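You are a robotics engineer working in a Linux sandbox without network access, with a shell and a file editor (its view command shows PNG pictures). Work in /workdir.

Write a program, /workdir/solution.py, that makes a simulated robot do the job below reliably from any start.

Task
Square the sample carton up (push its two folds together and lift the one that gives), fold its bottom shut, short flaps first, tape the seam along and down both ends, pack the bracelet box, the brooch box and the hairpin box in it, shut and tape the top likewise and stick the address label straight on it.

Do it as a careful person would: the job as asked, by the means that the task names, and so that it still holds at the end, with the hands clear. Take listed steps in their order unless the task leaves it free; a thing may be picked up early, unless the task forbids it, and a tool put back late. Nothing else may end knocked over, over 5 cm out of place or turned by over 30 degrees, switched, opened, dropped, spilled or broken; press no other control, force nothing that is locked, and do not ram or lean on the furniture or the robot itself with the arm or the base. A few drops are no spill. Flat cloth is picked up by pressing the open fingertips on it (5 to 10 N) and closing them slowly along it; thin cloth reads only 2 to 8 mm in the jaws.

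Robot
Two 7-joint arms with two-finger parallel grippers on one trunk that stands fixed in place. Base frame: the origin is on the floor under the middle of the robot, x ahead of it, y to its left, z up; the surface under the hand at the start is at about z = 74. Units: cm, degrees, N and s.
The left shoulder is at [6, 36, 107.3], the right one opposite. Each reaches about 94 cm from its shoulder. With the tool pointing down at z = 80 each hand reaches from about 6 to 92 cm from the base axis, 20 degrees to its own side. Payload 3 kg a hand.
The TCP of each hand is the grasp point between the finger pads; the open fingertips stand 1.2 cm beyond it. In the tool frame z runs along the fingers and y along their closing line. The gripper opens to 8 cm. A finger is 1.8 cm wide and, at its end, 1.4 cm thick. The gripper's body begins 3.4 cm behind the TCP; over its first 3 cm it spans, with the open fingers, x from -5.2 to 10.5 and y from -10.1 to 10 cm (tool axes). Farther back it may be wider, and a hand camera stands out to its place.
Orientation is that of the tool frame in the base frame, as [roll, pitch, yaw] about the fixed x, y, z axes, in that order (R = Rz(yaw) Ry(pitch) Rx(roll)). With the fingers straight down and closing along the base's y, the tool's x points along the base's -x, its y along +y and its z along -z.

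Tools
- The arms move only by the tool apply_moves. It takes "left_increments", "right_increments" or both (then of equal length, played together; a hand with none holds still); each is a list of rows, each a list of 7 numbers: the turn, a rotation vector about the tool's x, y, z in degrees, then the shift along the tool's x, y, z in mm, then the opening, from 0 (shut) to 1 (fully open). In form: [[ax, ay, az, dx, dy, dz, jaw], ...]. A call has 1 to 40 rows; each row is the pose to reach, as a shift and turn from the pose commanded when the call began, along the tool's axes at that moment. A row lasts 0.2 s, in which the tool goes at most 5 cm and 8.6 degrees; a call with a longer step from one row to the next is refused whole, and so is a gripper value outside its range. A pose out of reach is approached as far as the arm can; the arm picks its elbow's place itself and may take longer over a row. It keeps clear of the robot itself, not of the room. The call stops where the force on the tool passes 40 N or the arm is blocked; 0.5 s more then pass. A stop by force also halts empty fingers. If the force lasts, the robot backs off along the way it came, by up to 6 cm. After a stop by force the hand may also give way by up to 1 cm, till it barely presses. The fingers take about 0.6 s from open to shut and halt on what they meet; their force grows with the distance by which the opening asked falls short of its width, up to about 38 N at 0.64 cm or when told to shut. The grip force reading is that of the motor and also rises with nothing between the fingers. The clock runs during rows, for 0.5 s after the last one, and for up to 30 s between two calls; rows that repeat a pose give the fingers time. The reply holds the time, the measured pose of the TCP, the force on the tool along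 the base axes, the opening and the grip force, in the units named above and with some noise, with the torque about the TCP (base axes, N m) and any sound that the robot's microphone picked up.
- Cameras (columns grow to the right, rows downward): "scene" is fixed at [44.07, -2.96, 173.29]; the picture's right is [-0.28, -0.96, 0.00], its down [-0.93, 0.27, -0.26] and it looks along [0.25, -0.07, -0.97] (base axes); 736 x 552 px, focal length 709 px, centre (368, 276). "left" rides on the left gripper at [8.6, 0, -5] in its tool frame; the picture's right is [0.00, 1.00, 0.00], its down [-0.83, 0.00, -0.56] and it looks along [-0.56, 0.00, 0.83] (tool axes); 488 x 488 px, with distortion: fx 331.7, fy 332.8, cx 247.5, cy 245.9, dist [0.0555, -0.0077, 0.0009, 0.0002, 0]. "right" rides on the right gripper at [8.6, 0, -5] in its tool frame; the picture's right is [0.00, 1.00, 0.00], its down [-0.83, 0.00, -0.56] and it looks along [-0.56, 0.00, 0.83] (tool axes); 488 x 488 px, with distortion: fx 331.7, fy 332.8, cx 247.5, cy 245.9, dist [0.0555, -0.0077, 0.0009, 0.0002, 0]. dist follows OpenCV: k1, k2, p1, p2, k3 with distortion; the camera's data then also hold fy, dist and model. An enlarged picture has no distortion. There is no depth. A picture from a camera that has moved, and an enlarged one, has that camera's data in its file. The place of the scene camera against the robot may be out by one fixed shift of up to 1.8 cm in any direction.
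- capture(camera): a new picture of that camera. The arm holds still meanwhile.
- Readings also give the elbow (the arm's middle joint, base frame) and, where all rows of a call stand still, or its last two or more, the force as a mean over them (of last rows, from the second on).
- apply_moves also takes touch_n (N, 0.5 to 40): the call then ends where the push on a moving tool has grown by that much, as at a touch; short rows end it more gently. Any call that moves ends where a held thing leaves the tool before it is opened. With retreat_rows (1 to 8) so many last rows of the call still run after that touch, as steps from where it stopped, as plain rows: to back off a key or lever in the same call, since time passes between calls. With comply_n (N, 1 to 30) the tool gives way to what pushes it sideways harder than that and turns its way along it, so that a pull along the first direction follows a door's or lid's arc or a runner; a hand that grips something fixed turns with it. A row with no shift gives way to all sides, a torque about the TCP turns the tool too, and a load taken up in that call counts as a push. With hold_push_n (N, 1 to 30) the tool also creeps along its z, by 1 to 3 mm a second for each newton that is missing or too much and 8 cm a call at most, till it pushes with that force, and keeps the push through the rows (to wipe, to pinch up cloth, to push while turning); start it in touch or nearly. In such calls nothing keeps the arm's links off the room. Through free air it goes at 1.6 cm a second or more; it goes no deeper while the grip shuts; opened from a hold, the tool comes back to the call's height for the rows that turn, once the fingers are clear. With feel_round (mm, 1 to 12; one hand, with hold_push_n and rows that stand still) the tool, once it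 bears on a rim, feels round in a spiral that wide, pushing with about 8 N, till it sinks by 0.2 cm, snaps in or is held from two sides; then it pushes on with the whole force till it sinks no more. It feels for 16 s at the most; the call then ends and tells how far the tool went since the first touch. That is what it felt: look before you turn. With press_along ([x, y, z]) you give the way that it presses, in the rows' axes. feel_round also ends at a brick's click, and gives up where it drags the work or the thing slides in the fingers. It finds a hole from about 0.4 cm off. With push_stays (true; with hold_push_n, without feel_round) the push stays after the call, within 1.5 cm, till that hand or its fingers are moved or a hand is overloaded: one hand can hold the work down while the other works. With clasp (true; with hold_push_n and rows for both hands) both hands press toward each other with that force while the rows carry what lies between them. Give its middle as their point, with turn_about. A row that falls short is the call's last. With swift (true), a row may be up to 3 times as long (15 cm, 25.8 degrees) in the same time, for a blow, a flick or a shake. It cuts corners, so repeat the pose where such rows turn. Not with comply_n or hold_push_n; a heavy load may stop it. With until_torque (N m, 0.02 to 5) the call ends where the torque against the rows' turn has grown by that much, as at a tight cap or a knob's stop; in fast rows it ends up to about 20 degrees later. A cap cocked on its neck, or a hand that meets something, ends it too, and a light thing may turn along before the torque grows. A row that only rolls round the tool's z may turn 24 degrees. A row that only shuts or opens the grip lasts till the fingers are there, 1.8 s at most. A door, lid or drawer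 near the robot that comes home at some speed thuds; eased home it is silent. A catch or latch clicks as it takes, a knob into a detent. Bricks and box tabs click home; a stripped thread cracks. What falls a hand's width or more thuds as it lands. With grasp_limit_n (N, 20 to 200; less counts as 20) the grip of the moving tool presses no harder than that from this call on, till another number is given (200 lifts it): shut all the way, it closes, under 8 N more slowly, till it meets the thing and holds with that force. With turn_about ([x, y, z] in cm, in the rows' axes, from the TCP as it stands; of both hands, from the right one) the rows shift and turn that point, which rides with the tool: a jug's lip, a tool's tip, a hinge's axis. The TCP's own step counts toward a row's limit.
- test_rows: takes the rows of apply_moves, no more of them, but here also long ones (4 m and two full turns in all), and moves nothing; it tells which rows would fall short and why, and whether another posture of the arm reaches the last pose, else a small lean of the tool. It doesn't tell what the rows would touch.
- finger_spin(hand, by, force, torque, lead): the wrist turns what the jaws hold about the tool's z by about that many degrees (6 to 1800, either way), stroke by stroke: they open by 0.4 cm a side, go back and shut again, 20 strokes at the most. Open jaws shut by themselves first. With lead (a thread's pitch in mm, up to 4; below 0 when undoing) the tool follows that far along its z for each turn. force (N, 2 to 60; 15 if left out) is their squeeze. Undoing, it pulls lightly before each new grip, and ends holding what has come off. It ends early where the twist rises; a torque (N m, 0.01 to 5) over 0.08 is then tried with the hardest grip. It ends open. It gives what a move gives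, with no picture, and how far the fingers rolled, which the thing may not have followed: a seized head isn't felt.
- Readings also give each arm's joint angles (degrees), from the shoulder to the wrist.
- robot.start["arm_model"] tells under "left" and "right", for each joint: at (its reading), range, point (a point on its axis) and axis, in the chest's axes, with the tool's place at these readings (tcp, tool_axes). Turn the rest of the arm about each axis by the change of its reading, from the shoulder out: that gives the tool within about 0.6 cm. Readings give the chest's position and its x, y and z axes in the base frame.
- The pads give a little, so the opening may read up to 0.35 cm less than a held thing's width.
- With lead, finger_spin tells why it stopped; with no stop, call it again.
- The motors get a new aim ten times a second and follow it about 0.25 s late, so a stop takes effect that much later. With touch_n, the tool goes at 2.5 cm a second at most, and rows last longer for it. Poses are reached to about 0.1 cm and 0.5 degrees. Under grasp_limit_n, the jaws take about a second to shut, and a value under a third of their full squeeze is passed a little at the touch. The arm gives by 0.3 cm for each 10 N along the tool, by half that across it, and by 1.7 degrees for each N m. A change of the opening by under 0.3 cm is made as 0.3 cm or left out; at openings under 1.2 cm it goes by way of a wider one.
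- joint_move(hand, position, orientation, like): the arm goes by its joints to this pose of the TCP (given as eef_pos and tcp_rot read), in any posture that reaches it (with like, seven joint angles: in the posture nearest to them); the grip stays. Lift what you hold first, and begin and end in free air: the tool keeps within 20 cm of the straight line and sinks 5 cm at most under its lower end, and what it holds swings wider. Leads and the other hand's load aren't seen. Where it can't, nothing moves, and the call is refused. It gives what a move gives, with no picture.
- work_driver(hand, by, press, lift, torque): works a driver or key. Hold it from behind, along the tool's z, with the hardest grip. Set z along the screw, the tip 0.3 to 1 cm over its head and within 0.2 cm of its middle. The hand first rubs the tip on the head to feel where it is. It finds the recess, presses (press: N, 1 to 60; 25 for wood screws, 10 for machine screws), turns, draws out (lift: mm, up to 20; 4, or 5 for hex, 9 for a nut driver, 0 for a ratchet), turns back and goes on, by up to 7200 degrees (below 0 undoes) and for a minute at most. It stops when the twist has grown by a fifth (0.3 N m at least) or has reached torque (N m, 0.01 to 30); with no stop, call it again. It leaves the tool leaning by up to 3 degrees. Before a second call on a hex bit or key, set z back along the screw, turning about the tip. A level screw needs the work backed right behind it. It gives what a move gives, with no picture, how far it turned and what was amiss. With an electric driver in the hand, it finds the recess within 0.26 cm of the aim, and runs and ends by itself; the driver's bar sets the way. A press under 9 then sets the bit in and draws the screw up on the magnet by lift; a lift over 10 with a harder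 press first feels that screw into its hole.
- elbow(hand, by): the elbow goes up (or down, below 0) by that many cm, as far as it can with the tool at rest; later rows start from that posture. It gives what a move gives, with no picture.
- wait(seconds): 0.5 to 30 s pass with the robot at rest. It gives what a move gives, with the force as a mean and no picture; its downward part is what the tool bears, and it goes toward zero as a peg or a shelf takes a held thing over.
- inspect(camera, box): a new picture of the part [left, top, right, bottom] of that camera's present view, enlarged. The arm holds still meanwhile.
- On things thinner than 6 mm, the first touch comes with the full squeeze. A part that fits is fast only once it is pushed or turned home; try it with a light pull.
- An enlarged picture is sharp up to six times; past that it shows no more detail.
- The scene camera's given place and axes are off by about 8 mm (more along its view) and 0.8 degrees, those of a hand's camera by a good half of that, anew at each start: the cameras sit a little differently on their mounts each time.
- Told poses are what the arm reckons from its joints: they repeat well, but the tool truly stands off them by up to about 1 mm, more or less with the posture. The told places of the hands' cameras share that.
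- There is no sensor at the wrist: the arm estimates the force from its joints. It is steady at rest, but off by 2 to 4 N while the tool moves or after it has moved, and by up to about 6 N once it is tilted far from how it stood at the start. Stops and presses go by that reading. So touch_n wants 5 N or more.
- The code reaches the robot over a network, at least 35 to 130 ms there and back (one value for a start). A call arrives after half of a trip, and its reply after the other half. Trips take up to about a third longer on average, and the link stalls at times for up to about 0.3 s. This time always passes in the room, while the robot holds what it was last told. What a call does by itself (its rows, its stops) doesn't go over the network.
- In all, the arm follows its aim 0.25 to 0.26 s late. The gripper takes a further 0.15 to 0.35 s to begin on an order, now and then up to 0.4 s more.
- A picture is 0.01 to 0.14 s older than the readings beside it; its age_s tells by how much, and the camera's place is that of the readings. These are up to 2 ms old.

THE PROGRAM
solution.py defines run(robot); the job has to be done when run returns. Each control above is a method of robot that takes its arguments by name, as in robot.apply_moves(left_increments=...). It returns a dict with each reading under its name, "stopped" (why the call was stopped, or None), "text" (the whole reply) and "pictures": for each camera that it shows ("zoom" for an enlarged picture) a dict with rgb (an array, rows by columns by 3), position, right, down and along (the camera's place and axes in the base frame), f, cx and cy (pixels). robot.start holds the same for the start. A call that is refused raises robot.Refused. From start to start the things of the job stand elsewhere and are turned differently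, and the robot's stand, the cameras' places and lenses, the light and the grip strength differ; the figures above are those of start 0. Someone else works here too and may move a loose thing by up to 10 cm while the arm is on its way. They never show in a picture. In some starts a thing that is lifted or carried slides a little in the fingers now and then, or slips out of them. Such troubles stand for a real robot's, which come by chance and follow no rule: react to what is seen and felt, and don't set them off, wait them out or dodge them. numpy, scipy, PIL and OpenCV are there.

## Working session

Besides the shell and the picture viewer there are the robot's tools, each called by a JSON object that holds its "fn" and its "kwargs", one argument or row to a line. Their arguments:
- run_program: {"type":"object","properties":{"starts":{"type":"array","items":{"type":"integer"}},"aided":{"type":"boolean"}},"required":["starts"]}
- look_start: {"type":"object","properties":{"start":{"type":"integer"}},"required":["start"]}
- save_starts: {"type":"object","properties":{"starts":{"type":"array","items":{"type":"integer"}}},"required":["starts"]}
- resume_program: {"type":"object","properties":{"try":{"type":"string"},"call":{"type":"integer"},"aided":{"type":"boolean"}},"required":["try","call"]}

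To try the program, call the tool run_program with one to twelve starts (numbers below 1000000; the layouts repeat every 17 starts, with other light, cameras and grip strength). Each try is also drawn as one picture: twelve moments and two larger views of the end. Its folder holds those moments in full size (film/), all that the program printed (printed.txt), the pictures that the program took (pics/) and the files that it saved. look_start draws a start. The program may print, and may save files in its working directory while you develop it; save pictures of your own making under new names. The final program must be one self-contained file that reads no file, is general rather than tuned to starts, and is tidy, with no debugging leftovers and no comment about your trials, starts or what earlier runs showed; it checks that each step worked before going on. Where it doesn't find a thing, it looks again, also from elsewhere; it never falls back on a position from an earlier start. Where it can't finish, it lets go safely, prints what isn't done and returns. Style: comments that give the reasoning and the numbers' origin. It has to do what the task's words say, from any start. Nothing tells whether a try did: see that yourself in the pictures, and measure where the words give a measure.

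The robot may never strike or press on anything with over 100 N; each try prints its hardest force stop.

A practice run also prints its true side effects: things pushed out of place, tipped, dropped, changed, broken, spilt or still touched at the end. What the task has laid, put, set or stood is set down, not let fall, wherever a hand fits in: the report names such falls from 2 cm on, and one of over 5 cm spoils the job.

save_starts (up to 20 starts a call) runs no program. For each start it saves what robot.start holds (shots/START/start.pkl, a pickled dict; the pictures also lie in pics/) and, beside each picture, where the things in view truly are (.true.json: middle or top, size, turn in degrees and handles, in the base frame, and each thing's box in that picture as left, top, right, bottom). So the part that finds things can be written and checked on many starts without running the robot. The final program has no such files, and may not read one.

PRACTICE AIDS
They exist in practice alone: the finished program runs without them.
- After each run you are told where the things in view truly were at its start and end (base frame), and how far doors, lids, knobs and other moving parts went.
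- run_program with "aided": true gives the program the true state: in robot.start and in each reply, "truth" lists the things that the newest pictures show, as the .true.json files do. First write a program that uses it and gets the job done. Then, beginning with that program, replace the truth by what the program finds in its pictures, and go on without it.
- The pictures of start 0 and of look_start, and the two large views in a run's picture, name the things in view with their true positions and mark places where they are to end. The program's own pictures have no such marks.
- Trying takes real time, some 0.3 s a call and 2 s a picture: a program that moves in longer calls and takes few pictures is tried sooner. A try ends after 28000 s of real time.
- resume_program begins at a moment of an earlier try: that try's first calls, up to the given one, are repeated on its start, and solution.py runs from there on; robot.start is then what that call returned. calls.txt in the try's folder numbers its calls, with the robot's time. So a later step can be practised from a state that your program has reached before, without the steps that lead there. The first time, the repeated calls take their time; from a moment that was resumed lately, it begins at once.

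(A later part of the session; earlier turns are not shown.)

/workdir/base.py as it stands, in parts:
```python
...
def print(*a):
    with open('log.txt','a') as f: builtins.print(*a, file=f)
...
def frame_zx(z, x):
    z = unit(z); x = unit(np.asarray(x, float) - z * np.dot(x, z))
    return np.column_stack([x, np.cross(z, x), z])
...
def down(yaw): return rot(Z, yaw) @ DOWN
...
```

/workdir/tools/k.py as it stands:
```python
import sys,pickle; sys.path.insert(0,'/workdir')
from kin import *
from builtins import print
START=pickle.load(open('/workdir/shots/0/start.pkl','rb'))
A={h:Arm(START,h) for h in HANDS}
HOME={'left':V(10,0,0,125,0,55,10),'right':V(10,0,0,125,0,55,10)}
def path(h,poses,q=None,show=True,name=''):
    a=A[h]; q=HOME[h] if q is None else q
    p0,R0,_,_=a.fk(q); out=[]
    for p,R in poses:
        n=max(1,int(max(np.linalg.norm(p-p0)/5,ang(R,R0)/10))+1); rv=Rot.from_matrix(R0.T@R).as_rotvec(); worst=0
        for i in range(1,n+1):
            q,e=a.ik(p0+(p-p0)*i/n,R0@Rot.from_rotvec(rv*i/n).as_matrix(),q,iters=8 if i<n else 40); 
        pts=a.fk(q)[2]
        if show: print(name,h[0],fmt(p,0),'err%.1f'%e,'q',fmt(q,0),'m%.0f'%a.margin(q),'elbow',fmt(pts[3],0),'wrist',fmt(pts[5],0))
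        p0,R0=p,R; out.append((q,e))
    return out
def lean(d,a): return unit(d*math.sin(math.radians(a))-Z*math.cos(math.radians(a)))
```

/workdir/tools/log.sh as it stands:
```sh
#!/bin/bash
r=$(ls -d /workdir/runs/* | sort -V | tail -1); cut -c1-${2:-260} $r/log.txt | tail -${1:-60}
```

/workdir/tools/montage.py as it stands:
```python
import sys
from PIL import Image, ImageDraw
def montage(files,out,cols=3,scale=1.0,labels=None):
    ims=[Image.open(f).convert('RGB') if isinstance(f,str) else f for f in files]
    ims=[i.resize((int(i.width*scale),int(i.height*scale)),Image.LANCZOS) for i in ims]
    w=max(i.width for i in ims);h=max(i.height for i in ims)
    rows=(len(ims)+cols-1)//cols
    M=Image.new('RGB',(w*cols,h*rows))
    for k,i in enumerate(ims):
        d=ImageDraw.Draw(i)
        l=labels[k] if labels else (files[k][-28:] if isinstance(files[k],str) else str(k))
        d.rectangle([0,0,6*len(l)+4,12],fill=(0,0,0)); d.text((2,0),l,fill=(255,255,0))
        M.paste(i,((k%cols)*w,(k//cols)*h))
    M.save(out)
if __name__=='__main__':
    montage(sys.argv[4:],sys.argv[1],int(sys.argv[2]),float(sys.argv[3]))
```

```bash
cd /workdir; tools/log.sh 60 180
```

```text
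   T C[65.3, -20.0, 86.4] y-94.0 t90 in[57.7, -19.4, 82.2] -94.0 bb=0 bt=0 bw=90 fb=0 ft=-0 lb=-1 lt=133 lw=90 rt=1 rw=90
#2 t182.0 L [57.9 -7.0 96.2] e0.4/1 F[-1 0 3] w8.0/0 
   T C[65.4, -19.3, 86.4] y-94.0 t90 in[57.7, -18.8, 82.2] -94.0 bb=0 bt=0 bw=93 ft=-0 lb=-1 lt=90 lw=87 rb=1 rt=1 rw=87
[58.4 -8.  90.8] [-0.02 -1.    0.  ]
#3 t185.8 L [58.5 -6.1 98.5] e0.4/1 F[-0 1 -1] w8.0/0 
#4 t187.7 L [58.4 -6.1 93.5] e0.3/1 F[0 0 2] w8.0/0 
   T C[65.3, -19.3, 86.4] y-94.0 t90 in[57.7, -18.8, 82.2] -94.0 bb=0 bt=0 bw=93 fb=0 ft=-0 lb=-1 lt=90 lw=87 rt=1 rw=87
#5 t189.1 L [58.5 -6.2 91.8] e0.1/0 F[-0 1 6] w8.0/0 
   T C[65.4, -19.3, 86.4] y-94.0 t90 in[57.7, -18.8, 82.2] -94.0 bb=0 bt=0 bw=93 fb=1 ft=-0 lb=-1 lt=101 lw=87 rt=1 rw=87
#6 t190.2 L [58.5 -6.2 90.8] e0.1/0 F[-2 -0 6] w8.0/0 
   T C[65.4, -19.3, 86.4] y-94.0 t90 in[57.7, -18.8, 82.2] -94.0 bb=-0 bt=0 bw=93 fb=1 ft=-0 lb=-1 lt=125 lw=87 rt=1 rw=87
#7 t191.4 L [58.4 -6.3 89.8] e0.1/0 F[-0 -3 6] w8.0/0 
   T C[65.4, -19.0, 86.4] y-94.0 t90 in[57.7, -18.5, 82.2] -94.0 bb=0 bt=0 bw=94 fb=1 ft=-0 lb=-1 lt=137 lw=86 rt=1 rw=86
#8 t192.6 L [58.5 -6.4 89.0] e0.3/0 F[-2 -4 8] w8.0/0 
   T C[65.3, -18.7, 86.4] y-93.0 t90 in[57.7, -18.2, 82.2] -93.0 bb=1 bt=0 bw=94 fb=0 ft=-0 lb=-1 lt=143 lw=86 rt=1 rw=86
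#9 t194.1 L [58.2 -7.4 88.7] e0.4/0 F[-4 -8 3] w5.8/5 
   T C[65.3, -18.1, 86.4] y-92.0 t90 in[57.7, -17.8, 82.2] -92.0 bb=0 bt=-0 bw=94 fb=1 ft=-0 lb=-1 lt=143 lw=86 rt=1 rw=86
#10 t195.7 L [58.1 -7.8 88.8] e0.4/1 F[-3 -9 6] w4.2/6 
   T C[65.4, -17.9, 86.4] y-92.0 t90 in[57.7, -17.6, 82.2] -92.0 bb=-0 bt=-0 bw=94 fb=1 ft=-0 lb=-1 lt=143 lw=86 rt=1 rw=86
#11 t197.2 L [58.3 -8.0 88.7] e0.2/1 F[-0 -3 4] w2.4/2 
   T C[65.3, -18.0, 86.4] y-93.0 t90 in[57.7, -17.6, 82.2] -93.0 bb=-0 bt=0 bw=96 fb=1 ft=-0 lb=-1 lt=155 lw=84 rt=1 rw=84
#12 t198.8 L [58.5 -7.9 88.5] e0.4/0 F[-0 2 3] w1.2/5 
   T C[65.3, -18.6, 86.4] y-94.0 t90 in[57.7, -18.1, 82.2] -94.0 bb=-0 bt=0 bw=95 fb=1 ft=-0 lb=-1 lt=172 lw=85 rt=1 rw=85
#13 t200.7 L [58.4 -8.0 88.5] e0.3/1 F[0 -2 3] w1.1/23 
   T C[65.3, -19.0, 86.4] y-94.0 t90 in[57.7, -18.5, 82.2] -94.0 bb=-0 bt=0 bw=93 fb=1 ft=-0 lb=-1 lt=172 lw=87 rt=1 rw=87
   T C[65.3, -19.0, 86.4] y-94.0 t90 in[57.7, -18.5, 82.2] -94.0 bb=-0 bt=0 bw=93 fb=1 ft=-0 lb=-1 lt=172 lw=87 rt=1 rw=87
#15 t202.6 L [58.4 -6.1 88.5] e0.3/1 F[-1 -0 0] w8.0/0 
#16 t203.7 L [58.4 -6.0 96.5] e0.3/1 F[-1 0 2] w8.0/0 
   T C[65.3, -17.9, 86.4] y-94.0 t90 in[57.7, -17.4, 82.2] -94.0 bb=-0 bt=0 bw=98 ft=-0 lb=-1 lt=161 lw=82 rb=1 rt=1 rw=82
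```

```bash
cd /workdir
python - <<'EOF'
import sys; sys.path.insert(0,'/workdir/tools')
from k import *
def gun_tool(G,roller,s=29,gu=3.5):
    u,v,w=G.T; H=roller-23.2*u+3.2*v
    c,sn=math.cos(math.radians(s)),math.sin(math.radians(s))
    return H+gu*u+0.3*w, frame_zx(-w*c+u*sn,u*c+w*sn)
def upright(lean_):  # travel -X
    G=np.column_stack([-Z,X,-Y]); return rot(Y,-lean_)@G
G0=rot(Z,13); r0=V(60,-55,76.9)+23.2*G0[:,0]-3.2*G0[:,1]
print(np.linalg.det(upright(0)),upright(30)[:,0])
for xc,yc in ((50,-10),(55,-18)):
  print(xc,yc)
  P=[(V(55,-50,100),down(-90)),(V(55,-50,100),down(-167+0)),gun_tool(G0,r0)]
  q=V(0,0,0,125,0,55,-160)
  path('right',[gun_tool(G0,r0),gun_tool(rot(Z,-40),V(70,-55,95)),gun_tool(rot(Z,-90),V(55,-55,95)),gun_tool(upright(0),V(55,-30,95)),
   gun_tool(upright(-30),V(xc+12.5,yc,84)),gun_tool(upright(-30),V(xc+11,yc,93)),gun_tool(upright(20),V(xc,yc,93)),gun_tool(upright(55),V(xc-12.5,yc,92)),gun_tool(upright(55),V(xc-12.5,yc,76.5)),gun_tool(upright(20),V(xc-12.5,yc,76.5))],q)
EOF
```

```text
1.0 [ 0.5   0.   -0.87]
50 -10
 r [63 -54 77] err0.0 q [-60 49 31 119 -71 -1 -165] m32 elbow [24 -59 123] wrist [47 -60 91]
 r [57 -40 95] err0.0 q [25 -1 -31 144 -55 20 -96] m30 elbow [14 -37 139] wrist [43 -40 113]
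 r [58 -35 95] err0.0 q [32 9 -24 128 -32 53 -60] m46 elbow [18 -32 137] wrist [51 -29 116]
 r [58 -30 115] err0.0 q [21 -1 -34 118 58 87 -120] m56 elbow [14 -38 139] wrist [51 -46 129]
 r [75 -10 99] err0.0 q [20 50 -22 70 78 94 -88] m49 elbow [34 -29 122] wrist [72 -29 112]
 r [74 -10 108] err0.0 q [21 41 -23 73 76 97 -82] m58 elbow [32 -30 126] wrist [71 -29 121]
 r [46 -10 113] err0.0 q [42 -26 -19 148 75 42 -133] m26 elbow [3 -43 139] wrist [35 -25 125]
 r [23 -10 106] err17.5 q [59 -75 18 174 138 10 -181] m0 elbow [-11 -59 123] wrist [6 -24 125]
 r [23 -10 90] err14.0 q [63 -95 164 174 164 18 -70] m0 elbow [-10 -62 96] wrist [4 -27 88]
 r [34 -10 96] err0.0 q [-31 -51 66 174 122 84 -150] m0 elbow [-10 -18 130] wrist [24 -25 110]
55 -18
 r [63 -54 77] err0.0 q [-60 49 31 119 -71 -1 -165] m32 elbow [24 -59 123] wrist [47 -60 91]
 r [57 -40 95] err0.0 q [25 -1 -31 144 -55 20 -96] m30 elbow [14 -37 139] wrist [43 -40 113]
 r [58 -35 95] err0.0 q [32 9 -24 128 -32 53 -60] m46 elbow [18 -32 137] wrist [51 -29 116]
 r [58 -30 115] err0.0 q [21 -1 -34 118 58 87 -120] m56 elbow [14 -38 139] wrist [51 -46 129]
 r [80 -18 99] err0.0 q [8 64 -22 44 80 104 -81] m35 elbow [38 -35 114] wrist [77 -37 111]
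 r [79 -18 108] err0.0 q [9 54 -23 50 79 106 -77] m44 elbow [36 -34 120] wrist [75 -37 120]
 r [51 -18 113] err0.0 q [35 -21 -27 143 67 54 -136] m31 elbow [5 -42 139] wrist [40 -33 125]
 r [28 -18 106] err29.3 q [22 -99 6 174 73 49 -133] m0 elbow [-25 -47 110] wrist [8 -33 128]
 r [28 -18 90] err45.8 q [164 -82 101 174 57 139 73] m0 elbow [34 -52 110] wrist [-4 -54 103]
 r [39 -18 96] err65.6 q [164 -99 97 174 29 176 74] m0 elbow [34 -52 101] wrist [-5 -54 106]
```

```bash
cd /workdir && ls && cat base.py
```

```text
__pycache__
base.py
kin.py
pics
runs
shots
solution.py
start0
tools
view
import math, time, builtins
def print(*a):
    with open('log.txt','a') as f: builtins.print(*a, file=f)
import numpy as np
import cv2
from scipy.spatial.transform import Rotation as Rot
np.set_printoptions(precision=2, suppress=True, linewidth=150)
def V(*a): return np.array(a, float)
def unit(v):
    v = np.asarray(v, float); return v / np.linalg.norm(v)
X, Y, Z = np.eye(3)
def rot(axis, deg): return Rot.from_rotvec(unit(axis) * math.radians(deg)).as_matrix()
def frame(z, y):
    z = unit(z); y = unit(np.asarray(y, float) - z * np.dot(y, z))
    return np.column_stack([np.cross(y, z), y, z])
def frame_zx(z, x):
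    z = unit(z); x = unit(np.asarray(x, float) - z * np.dot(x, z))
    return np.column_stack([x, np.cross(z, x), z])
DOWN = frame(-Z, Y)
def down(yaw): return rot(Z, yaw) @ DOWN
def rotvec(R): return np.degrees(Rot.from_matrix(R).as_rotvec())
def ang(Ra, Rb): return float(np.linalg.norm(rotvec(Ra.T @ Rb)))
def heading(deg): return V(math.cos(math.radians(deg)), math.sin(math.radians(deg)), 0)
def fmt(v, n=1): return '[' + ' '.join(f'{x:.{n}f}' for x in v) + ']'
HANDS = ('left', 'right')
CAM_AT = V(8.6, 0, -5); CAM_ALONG = unit([-0.56, 0, 0.83])
class Bot:
    def __init__(s, robot):
        s.r = robot; s.last = robot.start; s.cmd = {}; s.jaw = {}; s.truth = {}; s.n = 0; s.verbose = True
        s.take(robot.start)
        for h in HANDS:
            s.cmd[h] = s.pose(h); s.jaw[h] = min(1, s.last[h + '_gripper_width'] / 8)
    def take(s, rep):
        if 'left_eef_pos' in rep: s.last = rep
        tr = rep.get('truth')
        if tr:
            for t in tr: s.truth[t['name'].replace('sample carton ', '')] = t
            s.seen = [t['name'].replace('sample carton ', '') for t in tr]
        return rep
    def call(s, name, **kw):
        s.n += 1
        return s.take(getattr(s.r, name)(**kw))
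    def pose(s, h):
        return V(*s.last[h + '_eef_pos']), Rot.from_euler('xyz', s.last[h + '_tcp_rot'], degrees=True).as_matrix()
    def force(s, h): return V(*s.last[h + '_ft_force'])
    def width(s, h): return s.last[h + '_gripper_width']
    def joints(s, h): return V(*s.last[h + '_joint angles'])
    def status(s, h):
        p, R = s.pose(h)
        return f"{h[0].upper()} {fmt(p)} e{np.linalg.norm(p - s.cmd[h][0]):.1f}/{ang(R, s.cmd[h][1]):.0f} F{fmt(s.force(h),0)} w{s.width(h):.1f}/{s.last[h + '_grip_force']:.0f}"
    def move(s, left=None, right=None, step=3.0, turn=7.0, hold=0, **opts):
        """Waypoints (p, R, jaw), None = keep; both lists are played together."""
        ways = {h: (w if isinstance(w, list) else [w]) for h, w in (('left', left), ('right', right)) if w is not None}
        n = max(len(w) for w in ways.values())
        at = {h: (*s.cmd[h], s.jaw[h]) for h in ways}
        rows = {h: [] for h in ways}
        for i in range(n):
            to = {}
            for h, w in ways.items():
                g = tuple(w[min(i, len(w) - 1)]) + (None,) * 3
                to[h] = tuple(a if b is None else b for a, b in zip(at[h], g))
            k = max(1, *[math.ceil(max(np.linalg.norm(to[h][0] - at[h][0]) / step, ang(at[h][1], to[h][1]) / turn) - 1e-6) for h in ways])
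            for h in ways:
                rv = Rot.from_matrix(at[h][1].T @ to[h][1]).as_rotvec()
                for j in range(1, k + 1):
                    t = j / k
                    rows[h].append((at[h][0] + t * (to[h][0] - at[h][0]), at[h][1] @ Rot.from_rotvec(rv * t).as_matrix(), at[h][2] + t * (to[h][2] - at[h][2])))
            at = to
        for h in ways: rows[h] += [rows[h][-1]] * hold
        total = len(next(iter(rows.values())))
        for a in range(0, total, 40):
            kw = {}
            for h in ways:
                p0, R0 = s.cmd[h]
                kw[h + '_increments'] = [[*map(float, rotvec(R0.T @ R)), *map(float, 10 * R0.T @ (p - p0)), float(min(1, max(0, j)))] for p, R, j in rows[h][a:a + 40]]
            rep = s.call('apply_moves', **kw, **opts)
            for h in ways:
                p, R, j = rows[h][a:a + 40][-1]
                s.cmd[h] = (p, R); s.jaw[h] = j
            if s.verbose:
                print(f"#{s.n} t{rep['clock']}", *[s.status(h) for h in ways], (rep['stopped'] or '')[11:90], *[l[:150] for l in rep['text'].split('\n') if not l.startswith(('left_', 'right_', 'clock', 'chest', 'left joints', 'right joints','stop'))])
            if rep['stopped'] or 'hold_push_n' in opts or 'comply_n' in opts:
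                for h in ways: s.cmd[h] = s.pose(h)
                if rep['stopped']: break
            for h in ways:
                if np.linalg.norm(s.pose(h)[0] - s.cmd[h][0]) > 1.5 or ang(s.pose(h)[1], s.cmd[h][1]) > 6:
                    print('   SHORT', h, s.joints(h)); s.cmd[h] = s.pose(h)
        return rep
    def go(s, h, p=None, R=None, jaw=None, **kw):
        return s.move(**{h: (None if p is None else np.asarray(p, float), R, jaw)}, **kw)
    def by(s, h, d, **kw): return s.go(h, s.cmd[h][0] + np.asarray(d, float), **kw)
    def grip(s, h, jaw, **kw):
        s.jaw[h] = jaw
        return s.go(h, jaw=jaw, **kw)
    def jmove(s, h, p, R, like=None):
        kw = {} if like is None else {'like': [float(x) for x in like]}
        rep = s.call('joint_move', hand=h, position=[float(x) for x in p], orientation=[float(x) for x in Rot.from_matrix(R).as_euler('xyz', degrees=True)], **kw)
        s.cmd[h] = (np.asarray(p, float), R)
        if s.verbose: print(f"#{s.n} t{rep['clock']} J", s.status(h), s.joints(h), rep['stopped'] or '')
        if rep['stopped']: s.cmd[h] = s.pose(h)
        return rep
    def cap(s, cam='scene'):
        return s.call('capture', camera=cam)['pictures'][cam]
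    def zoom(s, cam, box):
        return s.call('inspect', camera=cam, box=[int(x) for x in box])['pictures']['zoom']
    def zoom_at(s, cam, pic, p, half):
        u, v = project(pic, p); H, W = pic['rgb'].shape[:2]
        hh = half * H / W
        u = min(max(u, half), W - half); v = min(max(v, hh), H - hh)
        return s.zoom(cam, [u - half, v - hh, u + half, v + hh])
def view_pose(target, d, dist, y):
    """Tool pose whose camera looks along d at target from dist; y = picture's right."""
    C = frame(d, y); Ct = frame(CAM_ALONG, Y)
    R = C @ Ct.T
    return np.asarray(target, float) - unit(d) * dist - R @ CAM_AT, R
def project(pic, P):
    d = np.asarray(P, float) - V(*pic['position'])
    z = d @ V(*pic['along']); x = d @ V(*pic['right']) / z; y = d @ V(*pic['down']) / z
    if pic.get('dist') is not None:
        k1, k2, p1, p2, k3 = pic['dist']; r2 = x * x + y * y; k = 1 + r2 * (k1 + r2 * (k2 + r2 * k3))
        x, y = x * k + 2 * p1 * x * y + p2 * (r2 + 2 * x * x), y * k + p1 * (r2 + 2 * y * y) + 2 * p2 * x * y
    return np.stack([pic['cx'] + pic['f'] * x, pic['cy'] + pic.get('fy', pic['f']) * y], -1)
def ray(pic, uv):
    uv = np.asarray(uv, float)
    x = (uv[..., 0] - pic['cx']) / pic['f']; y = (uv[..., 1] - pic['cy']) / pic.get('fy', pic['f'])
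    if pic.get('dist') is not None:
        k1, k2, p1, p2, k3 = pic['dist']; x0, y0 = x, y
        for _ in range(6):
            r2 = x * x + y * y; k = 1 + r2 * (k1 + r2 * (k2 + r2 * k3))
            x, y = (x0 - 2 * p1 * x * y - p2 * (r2 + 2 * x * x)) / k, (y0 - p1 * (r2 + 2 * y * y) - 2 * p2 * x * y) / k
    return x[..., None] * V(*pic['right']) + y[..., None] * V(*pic['down']) + V(*pic['along'])
def on_plane(pic, uv, z, n=Z):
    r = ray(pic, uv); c = V(*pic['position'])
    return c + r * ((z - c @ n) / (r @ n))[..., None]
def tr(b, cam='scene'):
    if cam: b.cap(cam)
    T = b.truth; out = []
    c = T.get('sample carton')
    if c and 'sample carton' in b.seen: out.append(f"C{c['centre']} y{c['yaw']} t{c['tilt']}")
    if 'inside' in b.seen: out.append(f"in{T['inside'].get('top')} {T['inside'].get('yaw')}")
    for n in sorted(b.seen):
        if 'now' in T[n]: out.append(''.join(w[0] for w in n.split()[:2]) + f"={T[n]['now']:.0f}")
    print('   T', *out)
def lean(d, a): return unit(np.asarray(d) * math.sin(math.radians(a)) - Z * math.cos(math.radians(a)))
def hinge(b, name):
    """truth: hinge point, axis, inward normal (upright flaps only)."""
    f = b.truth[name]; a = unit(V(*f['axis']) * [1, 1, 0])
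    m = np.cross(a, Z); P = V(*f['pivot'])
    return P, a, m, f['now']
```

```bash
cd /workdir && cat kin.py && cat tools/k.py && cat solution.py && ls runs | tail -8 && ls tools
```

```text
from base import *
def skew_rot(a, t):
    K = np.array([[0, -a[2], a[1]], [a[2], 0, -a[0]], [-a[1], a[0], 0]])
    return np.eye(3) + math.sin(t) * K + (1 - math.cos(t)) * K @ K
class Arm:
    def __init__(s, start, h):
        m = start['arm_model'][h]; c = V(*start['chest position']); A = np.array(start['chest axes']).T
        s.q0 = V(*m['at']); s.lo, s.hi = np.array(m['range']).T
        s.pt = np.array(m['point']) @ A.T + c; s.ax = np.array([unit(a) for a in m['axis']]) @ A.T
        s.tcp = A @ V(*m['tcp']) + c; s.R = Rot.from_matrix(A @ np.array(m['tool_axes']).T).as_matrix()
    def fk(s, q):
        R = np.eye(3); t = np.zeros(3); pts = np.empty((7, 3)); axs = np.empty((7, 3))
        for i in range(7):
            pts[i] = R @ s.pt[i] + t; axs[i] = R @ s.ax[i]
            R = R @ skew_rot(s.ax[i], math.radians(q[i] - s.q0[i])); t = pts[i] - R @ s.pt[i]
        return R @ s.tcp + t, R @ s.R, pts, axs
    def ik(s, p, R, q, iters=60, rest=None):
        q = np.array(q, float); mid = (s.lo + s.hi) / 2; half = (s.hi - s.lo) / 2
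        for k in range(iters):
            pc, Rc, pts, axs = s.fk(q)
            e = np.r_[p - pc, 20 * Rot.from_matrix(R @ Rc.T).as_rotvec()]
            J = np.vstack([np.cross(axs, pc - pts).T, 20 * axs.T])
            Jp = J.T @ np.linalg.inv(J @ J.T + 2 * np.eye(6))
            u = (q - mid) / half; g = -0.15 * u ** 7 if rest is None else np.radians(rest - q) * 0.2 - 0.3 * u ** 9
            dq = Jp @ e + (np.eye(7) - np.linalg.pinv(J) @ J) @ g
            dq *= min(1, 0.3 / (np.abs(dq).max() + 1e-9))
            q = np.clip(q + np.degrees(dq), s.lo, s.hi)
            if np.linalg.norm(e) < 0.02 and np.abs(dq).max() < 2e-3: break
        pc, Rc, pts, _ = s.fk(q)
        return q, np.linalg.norm(p - pc) + ang(R, Rc) / 3
    def margin(s, q): return float(np.minimum(q - s.lo, s.hi - q).min())
import sys,pickle; sys.path.insert(0,'/workdir')
from kin import *
from builtins import print
START=pickle.load(open('/workdir/shots/0/start.pkl','rb'))
A={h:Arm(START,h) for h in HANDS}
HOME={'left':V(10,0,0,125,0,55,10),'right':V(10,0,0,125,0,55,10)}
def path(h,poses,q=None,show=True,name=''):
    a=A[h]; q=HOME[h] if q is None else q
    p0,R0,_,_=a.fk(q); out=[]
    for p,R in poses:
        n=max(1,int(max(np.linalg.norm(p-p0)/5,ang(R,R0)/10))+1); rv=Rot.from_matrix(R0.T@R).as_rotvec(); worst=0
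        for i in range(1,n+1):
            q,e=a.ik(p0+(p-p0)*i/n,R0@Rot.from_rotvec(rv*i/n).as_matrix(),q,iters=8 if i<n else 40); 
        pts=a.fk(q)[2]
        if show: print(name,h[0],fmt(p,0),'err%.1f'%e,'q',fmt(q,0),'m%.0f'%a.margin(q),'elbow',fmt(pts[3],0),'wrist',fmt(pts[5],0))
        p0,R0=p,R; out.append((q,e))
    return out
def lean(d,a): return unit(d*math.sin(math.radians(a))-Z*math.cos(math.radians(a)))
import sys; sys.path.insert(0,'/workdir')
from base import *
def run(robot):
    b = Bot(robot); b.jaw['right']=0; tr(b)
    h=heading(-94); 
    b.by('left',6*Z-3*h); tr(b,None)
    P,a,m,now=hinge(b,'left top flap'); print(P,m)
    R=down(-4-8)
    b.go('left',P-1.8*m+8*Z,R,1); 
    for dz in (3,1,0,-1,-2):
        r=b.go('left',P-1.8*m+dz*Z,step=1,hold=2); tr(b,None)
    for j,o in ((0.7,1.0),(0.5,0.5),(0.3,0.1),(0.15,-0.1),(0.0,-0.1)):
        r=b.go('left',P-o*m-2*Z,jaw=j,step=1,hold=4); tr(b,None)
    tr(b)
    b.go('left',P-1.8*m-2*Z,jaw=1,step=1,hold=4); b.by('left',8*Z); tr(b)
020_start4
021_start4
022_start4
023_start4
024_start4
025_start4
026_start4
027_start4
gunrect.py
k.py
log.sh
montage.py
pics.py
sheet.py
```

View /workdir/start0/pics/000_scene.png

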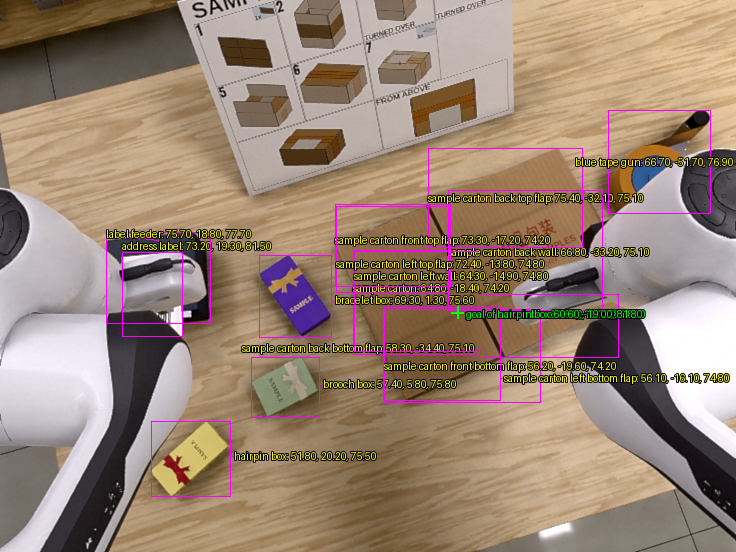

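```bash
cd /workdir && ls view pics | head -60; cat shots/4/pics/000_scene.true.json | head -c 5000
```

```text
pics:

view:
m1.jpg
m2.jpg
{"time_s": 0.0, "things": [{"name": "sample carton", "centre": [66.5, -14.0, 74.2], "size": [22.0, 9.6, 0.4], "yaw": -93.0, "tilt": 0, "foot_top_z": [74.0, 74.3], "box": [333, 309, 442, 362]}, {"name": "bracelet box", "centre": [68.0, 6.8, 75.6], "size": [5.0, 10.5, 3.2], "yaw": 150.0, "tilt": 0, "foot_top_z": [74.0, 77.2], "box": [256, 342, 324, 378]}, {"name": "sample carton inside", "top": [62.3, -13.8, 81.8], "size": [20.8, 13.8], "yaw": -93.0}, {"name": "brooch box", "centre": [51.8, 11.8, 75.8], "size": [5.2, 7.5, 3.6], "yaw": -61.0, "tilt": 0, "foot_top_z": [74.0, 77.6], "box": [283, 441, 344, 478]}, {"name": "hairpin box", "centre": [51.0, 26.4, 75.5], "size": [4.4, 9.5, 3.0], "yaw": 151.0, "tilt": 0, "foot_top_z": [74.0, 77.0]}, {"name": "address label", "centre": [78.5, 17.6, 81.5], "size": [7.6, 11.4, 0.0], "yaw": -98.0, "tilt": 0, "foot_top_z": [81.4, 81.6], "box": [155, 289, 227, 376]}, {"name": "sample carton back bottom flap", "centre": [57.1, -28.5, 75.1], "handles": [[53.9, -31.9, 75.1]], "moves": "turns", "axis": [-0.06, -1.0, 0.0], "pivot": [60.9, -28.7, 75.1], "now": 0.0, "shut_open": [90.0, 0.0], "box": [445, 291, 580, 357]}, {"name": "sample carton front bottom flap", "centre": [57.9, -13.5, 74.2], "handles": [[55.1, -9.8, 74.2]], "moves": "turns", "axis": [0.06, 1.0, 0.0], "pivot": [61.7, -13.8, 74.2], "now": 0.0, "shut_open": [90.0, 0.0], "box": [363, 317, 500, 402]}, {"name": "sample carton left bottom flap", "centre": [58.5, -10.1, 74.8], "handles": [[55.4, -12.3, 74.9]], "moves": "turns", "axis": [-0.06, -1.0, 0.03], "pivot": [62.3, -10.3, 74.8], "now": 0.0, "shut_open": [90.0, 0.0], "box": [362, 316, 464,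 400]}, {"name": "sample carton back wall", "centre": [65.7, -29.0, 75.1], "moves": "turns", "axis": [-1.0, 0.06, 0.0], "pivot": [65.1, -40.0, 74.9], "now": 178.0, "shut_open": [90.0, 0.0], "box": [413, 211, 532, 318]}, {"name": "sample carton left wall", "centre": [66.7, -10.5, 74.8], "moves": "turns", "axis": [-1.0, 0.06, 0.0], "pivot": [66.3, -18.0, 74.9], "now": 2.0, "shut_open": [90.0, 0.0], "box": [334, 270, 441, 359]}, {"name": "sample carton back top flap", "centre": [74.3, -29.5, 75.1], "handles": [[77.3, -29.6, 75.1]], "moves": "turns", "axis": [0.06, 1.0, 0.0], "pivot": [70.5, -29.3, 75.1], "now": 0.0, "shut_open": [90.0, 0.0], "box": [393, 177, 523, 267]}, {"name": "label feeder", "centre": [81.0, 17.2, 77.7], "size": [12.0, 11.8, 7.5], "yaw": -98.0, "tilt": 0, "foot_top_z": [74.0, 81.5], "box": [137, 269, 241, 370]}, {"name": "sample carton front top flap", "centre": [75.2, -14.5, 74.2], "handles": [[78.1, -14.7, 74.2]], "moves": "turns", "axis": [-0.06, -1.0, 0.0], "pivot": [71.3, -14.3, 74.2], "now": 0.0, "shut_open": [90.0, 0.0], "box": [315, 231, 414, 308]}, {"name": "sample carton left top flap", "centre": [75.0, -11.0, 74.8], "handles": [[77.9, -11.2, 74.8]], "moves": "turns", "axis": [0.06, 1.0, -0.03], "pivot": [71.2, -10.8, 74.8], "now": 0.0, "shut_open": [90.0, 0.0], "box": [316, 233, 413, 311]}, {"name": "blue tape gun", "centre": [68.7, -51.2, 76.9], "size": [30.7, 12.5, 5.8], "yaw": 13.0, "tilt": 0, "foot_top_z": [74.0, 79.8], "handles": [[60.0, -55.0, 76.9]], "box": [528, 99, 590, 203]}]}
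```

```bash
cd /workdir && cat tools/gunrect.py tools/pics.py tools/sheet.py tools/log.sh; for d in runs/00[1-6]*; do echo $d; ls $d/pics | grep png | tr '\n' ' '; echo; done
```

```text
import sys; sys.path.insert(0,'/workdir/tools')
from pics import *
from builtins import print
g=V(68.7,-51.2,0); u=heading(13); v=np.cross(Z,u)
out=[]
for f,z in [('005_right',78.5),('007_right',79.5),('011_right',79.5),('011_right',74.3)]:
    p=load(f'/workdir/runs/004_start4/pics/{f}.png')
    res=22
    im=rectify(p,g-17*u+9*v+z*Z,u,-v,34,18,res).copy()
    for a in range(-16,17,2):
        cv2.line(im,((a+17)*res,0),((a+17)*res,18*res),(255,255,255) if a==0 else (90,90,90),1); cv2.putText(im,str(a),((a+17)*res+2,12),0,0.4,(255,0,0))
    for a in range(-8,9,2):
        cv2.line(im,(0,(9-a)*res),(34*res,(9-a)*res),(255,255,255) if a==0 else (90,90,90),1); cv2.putText(im,str(a),(2,(9-a)*res-2),0,0.4,(255,0,0))
    out.append(im)
Image.fromarray(np.vstack([np.hstack(out[:2]),np.hstack(out[2:])])).save('/workdir/view/m1.jpg',quality=88)
import json, sys, numpy as np, cv2
sys.path.insert(0,'/workdir')
from base import *
from PIL import Image
def load(png):
    p=json.load(open(png[:-4]+'.json')); p['rgb']=np.array(Image.open(png).convert('RGB')); return p
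def rectify(pic,origin,ex,ey,w,h,res):
    """image with columns along ex, rows along ey; origin = top-left; res px per cm"""
    u,v=np.meshgrid(np.arange(int(w*res))/res,np.arange(int(h*res))/res)
    P=np.asarray(origin,float)+u[...,None]*ex+v[...,None]*ey
    uv=project(pic,P).astype(np.float32)
    return cv2.remap(pic['rgb'],uv[...,0],uv[...,1],cv2.INTER_LINEAR)
import sys,glob,os; sys.path.insert(0,'/workdir/tools')
from montage import montage
# sheet.py [run] cols scale pattern... : montage of the pictures of a run (default newest)
a=sys.argv[1:]
runs=sorted(glob.glob('/workdir/runs/*'),key=lambda r:int(os.path.basename(r).split('_')[0]))
run=runs[-1] if a[0]=='-' else [r for r in runs if int(os.path.basename(r).split('_')[0])==int(a[0])][-1]
fs=[f for f in sorted(glob.glob(run+'/pics/*.png')) if '000_' not in f]
if len(a)>3 and a[3]=='film': fs=sorted(glob.glob(run+'/film/*.png'))
elif len(a)>3 and a[3]!='all': fs=[f for f in fs if any(k in os.path.basename(f) for k in a[3].split(','))]
if len(a)>4: fs=eval('fs['+a[4]+']')
print(run,len(fs)); montage(fs,'/workdir/view/m1.jpg',int(a[1]),float(a[2]),[os.path.basename(f) for f in fs])
#!/bin/bash
r=$(ls -d /workdir/runs/* | sort -V | tail -1); cut -c1-${2:-260} $r/log.txt | tail -${1:-60}
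runs/002_start0
000_left.png 000_right.png 000_scene.png 003_scene.png 004_zoom.png 
runs/003_start4
000_left.png 000_right.png 000_scene.png 002_scene.png 003_zoom.png 004_zoom.png 005_zoom.png 006_zoom.png 007_zoom.png 008_zoom.png 010_right.png 012_right.png 013_zoom.png 015_right.png 016_zoom.png 019_right.png 020_zoom.png 022_left.png 023_zoom.png 026_left.png 027_zoom.png 
runs/004_start4
000_left.png 000_right.png 000_scene.png 002_scene.png 003_zoom.png 005_right.png 007_right.png 008_zoom.png 011_right.png 012_zoom.png 017_right.png 019_right.png 022_scene.png 023_zoom.png 025_left.png 026_zoom.png 029_left.png 030_zoom.png 032_left.png 033_zoom.png 
runs/005_start4
000_left.png 000_right.png 000_scene.png 004_right.png 005_zoom.png 007_right.png 008_zoom.png 011_right.png 012_zoom.png 014_right.png 015_zoom.png 018_right.png 019_zoom.png 
runs/006_start4
000_left.png 000_right.png 000_scene.png 002_scene.png 011_scene.png 015_scene.png 016_left.png 017_right.png 020_scene.png 021_right.png 029_scene.png 030_right.png 031_left.png 
```

```bash
cd /workdir && python3 tools/gunrect.py && cp view/m1.jpg view/m2.jpg && python3 tools/sheet.py 5 4 0.8 all
```

```text
/workdir/runs/005_start4 10
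```

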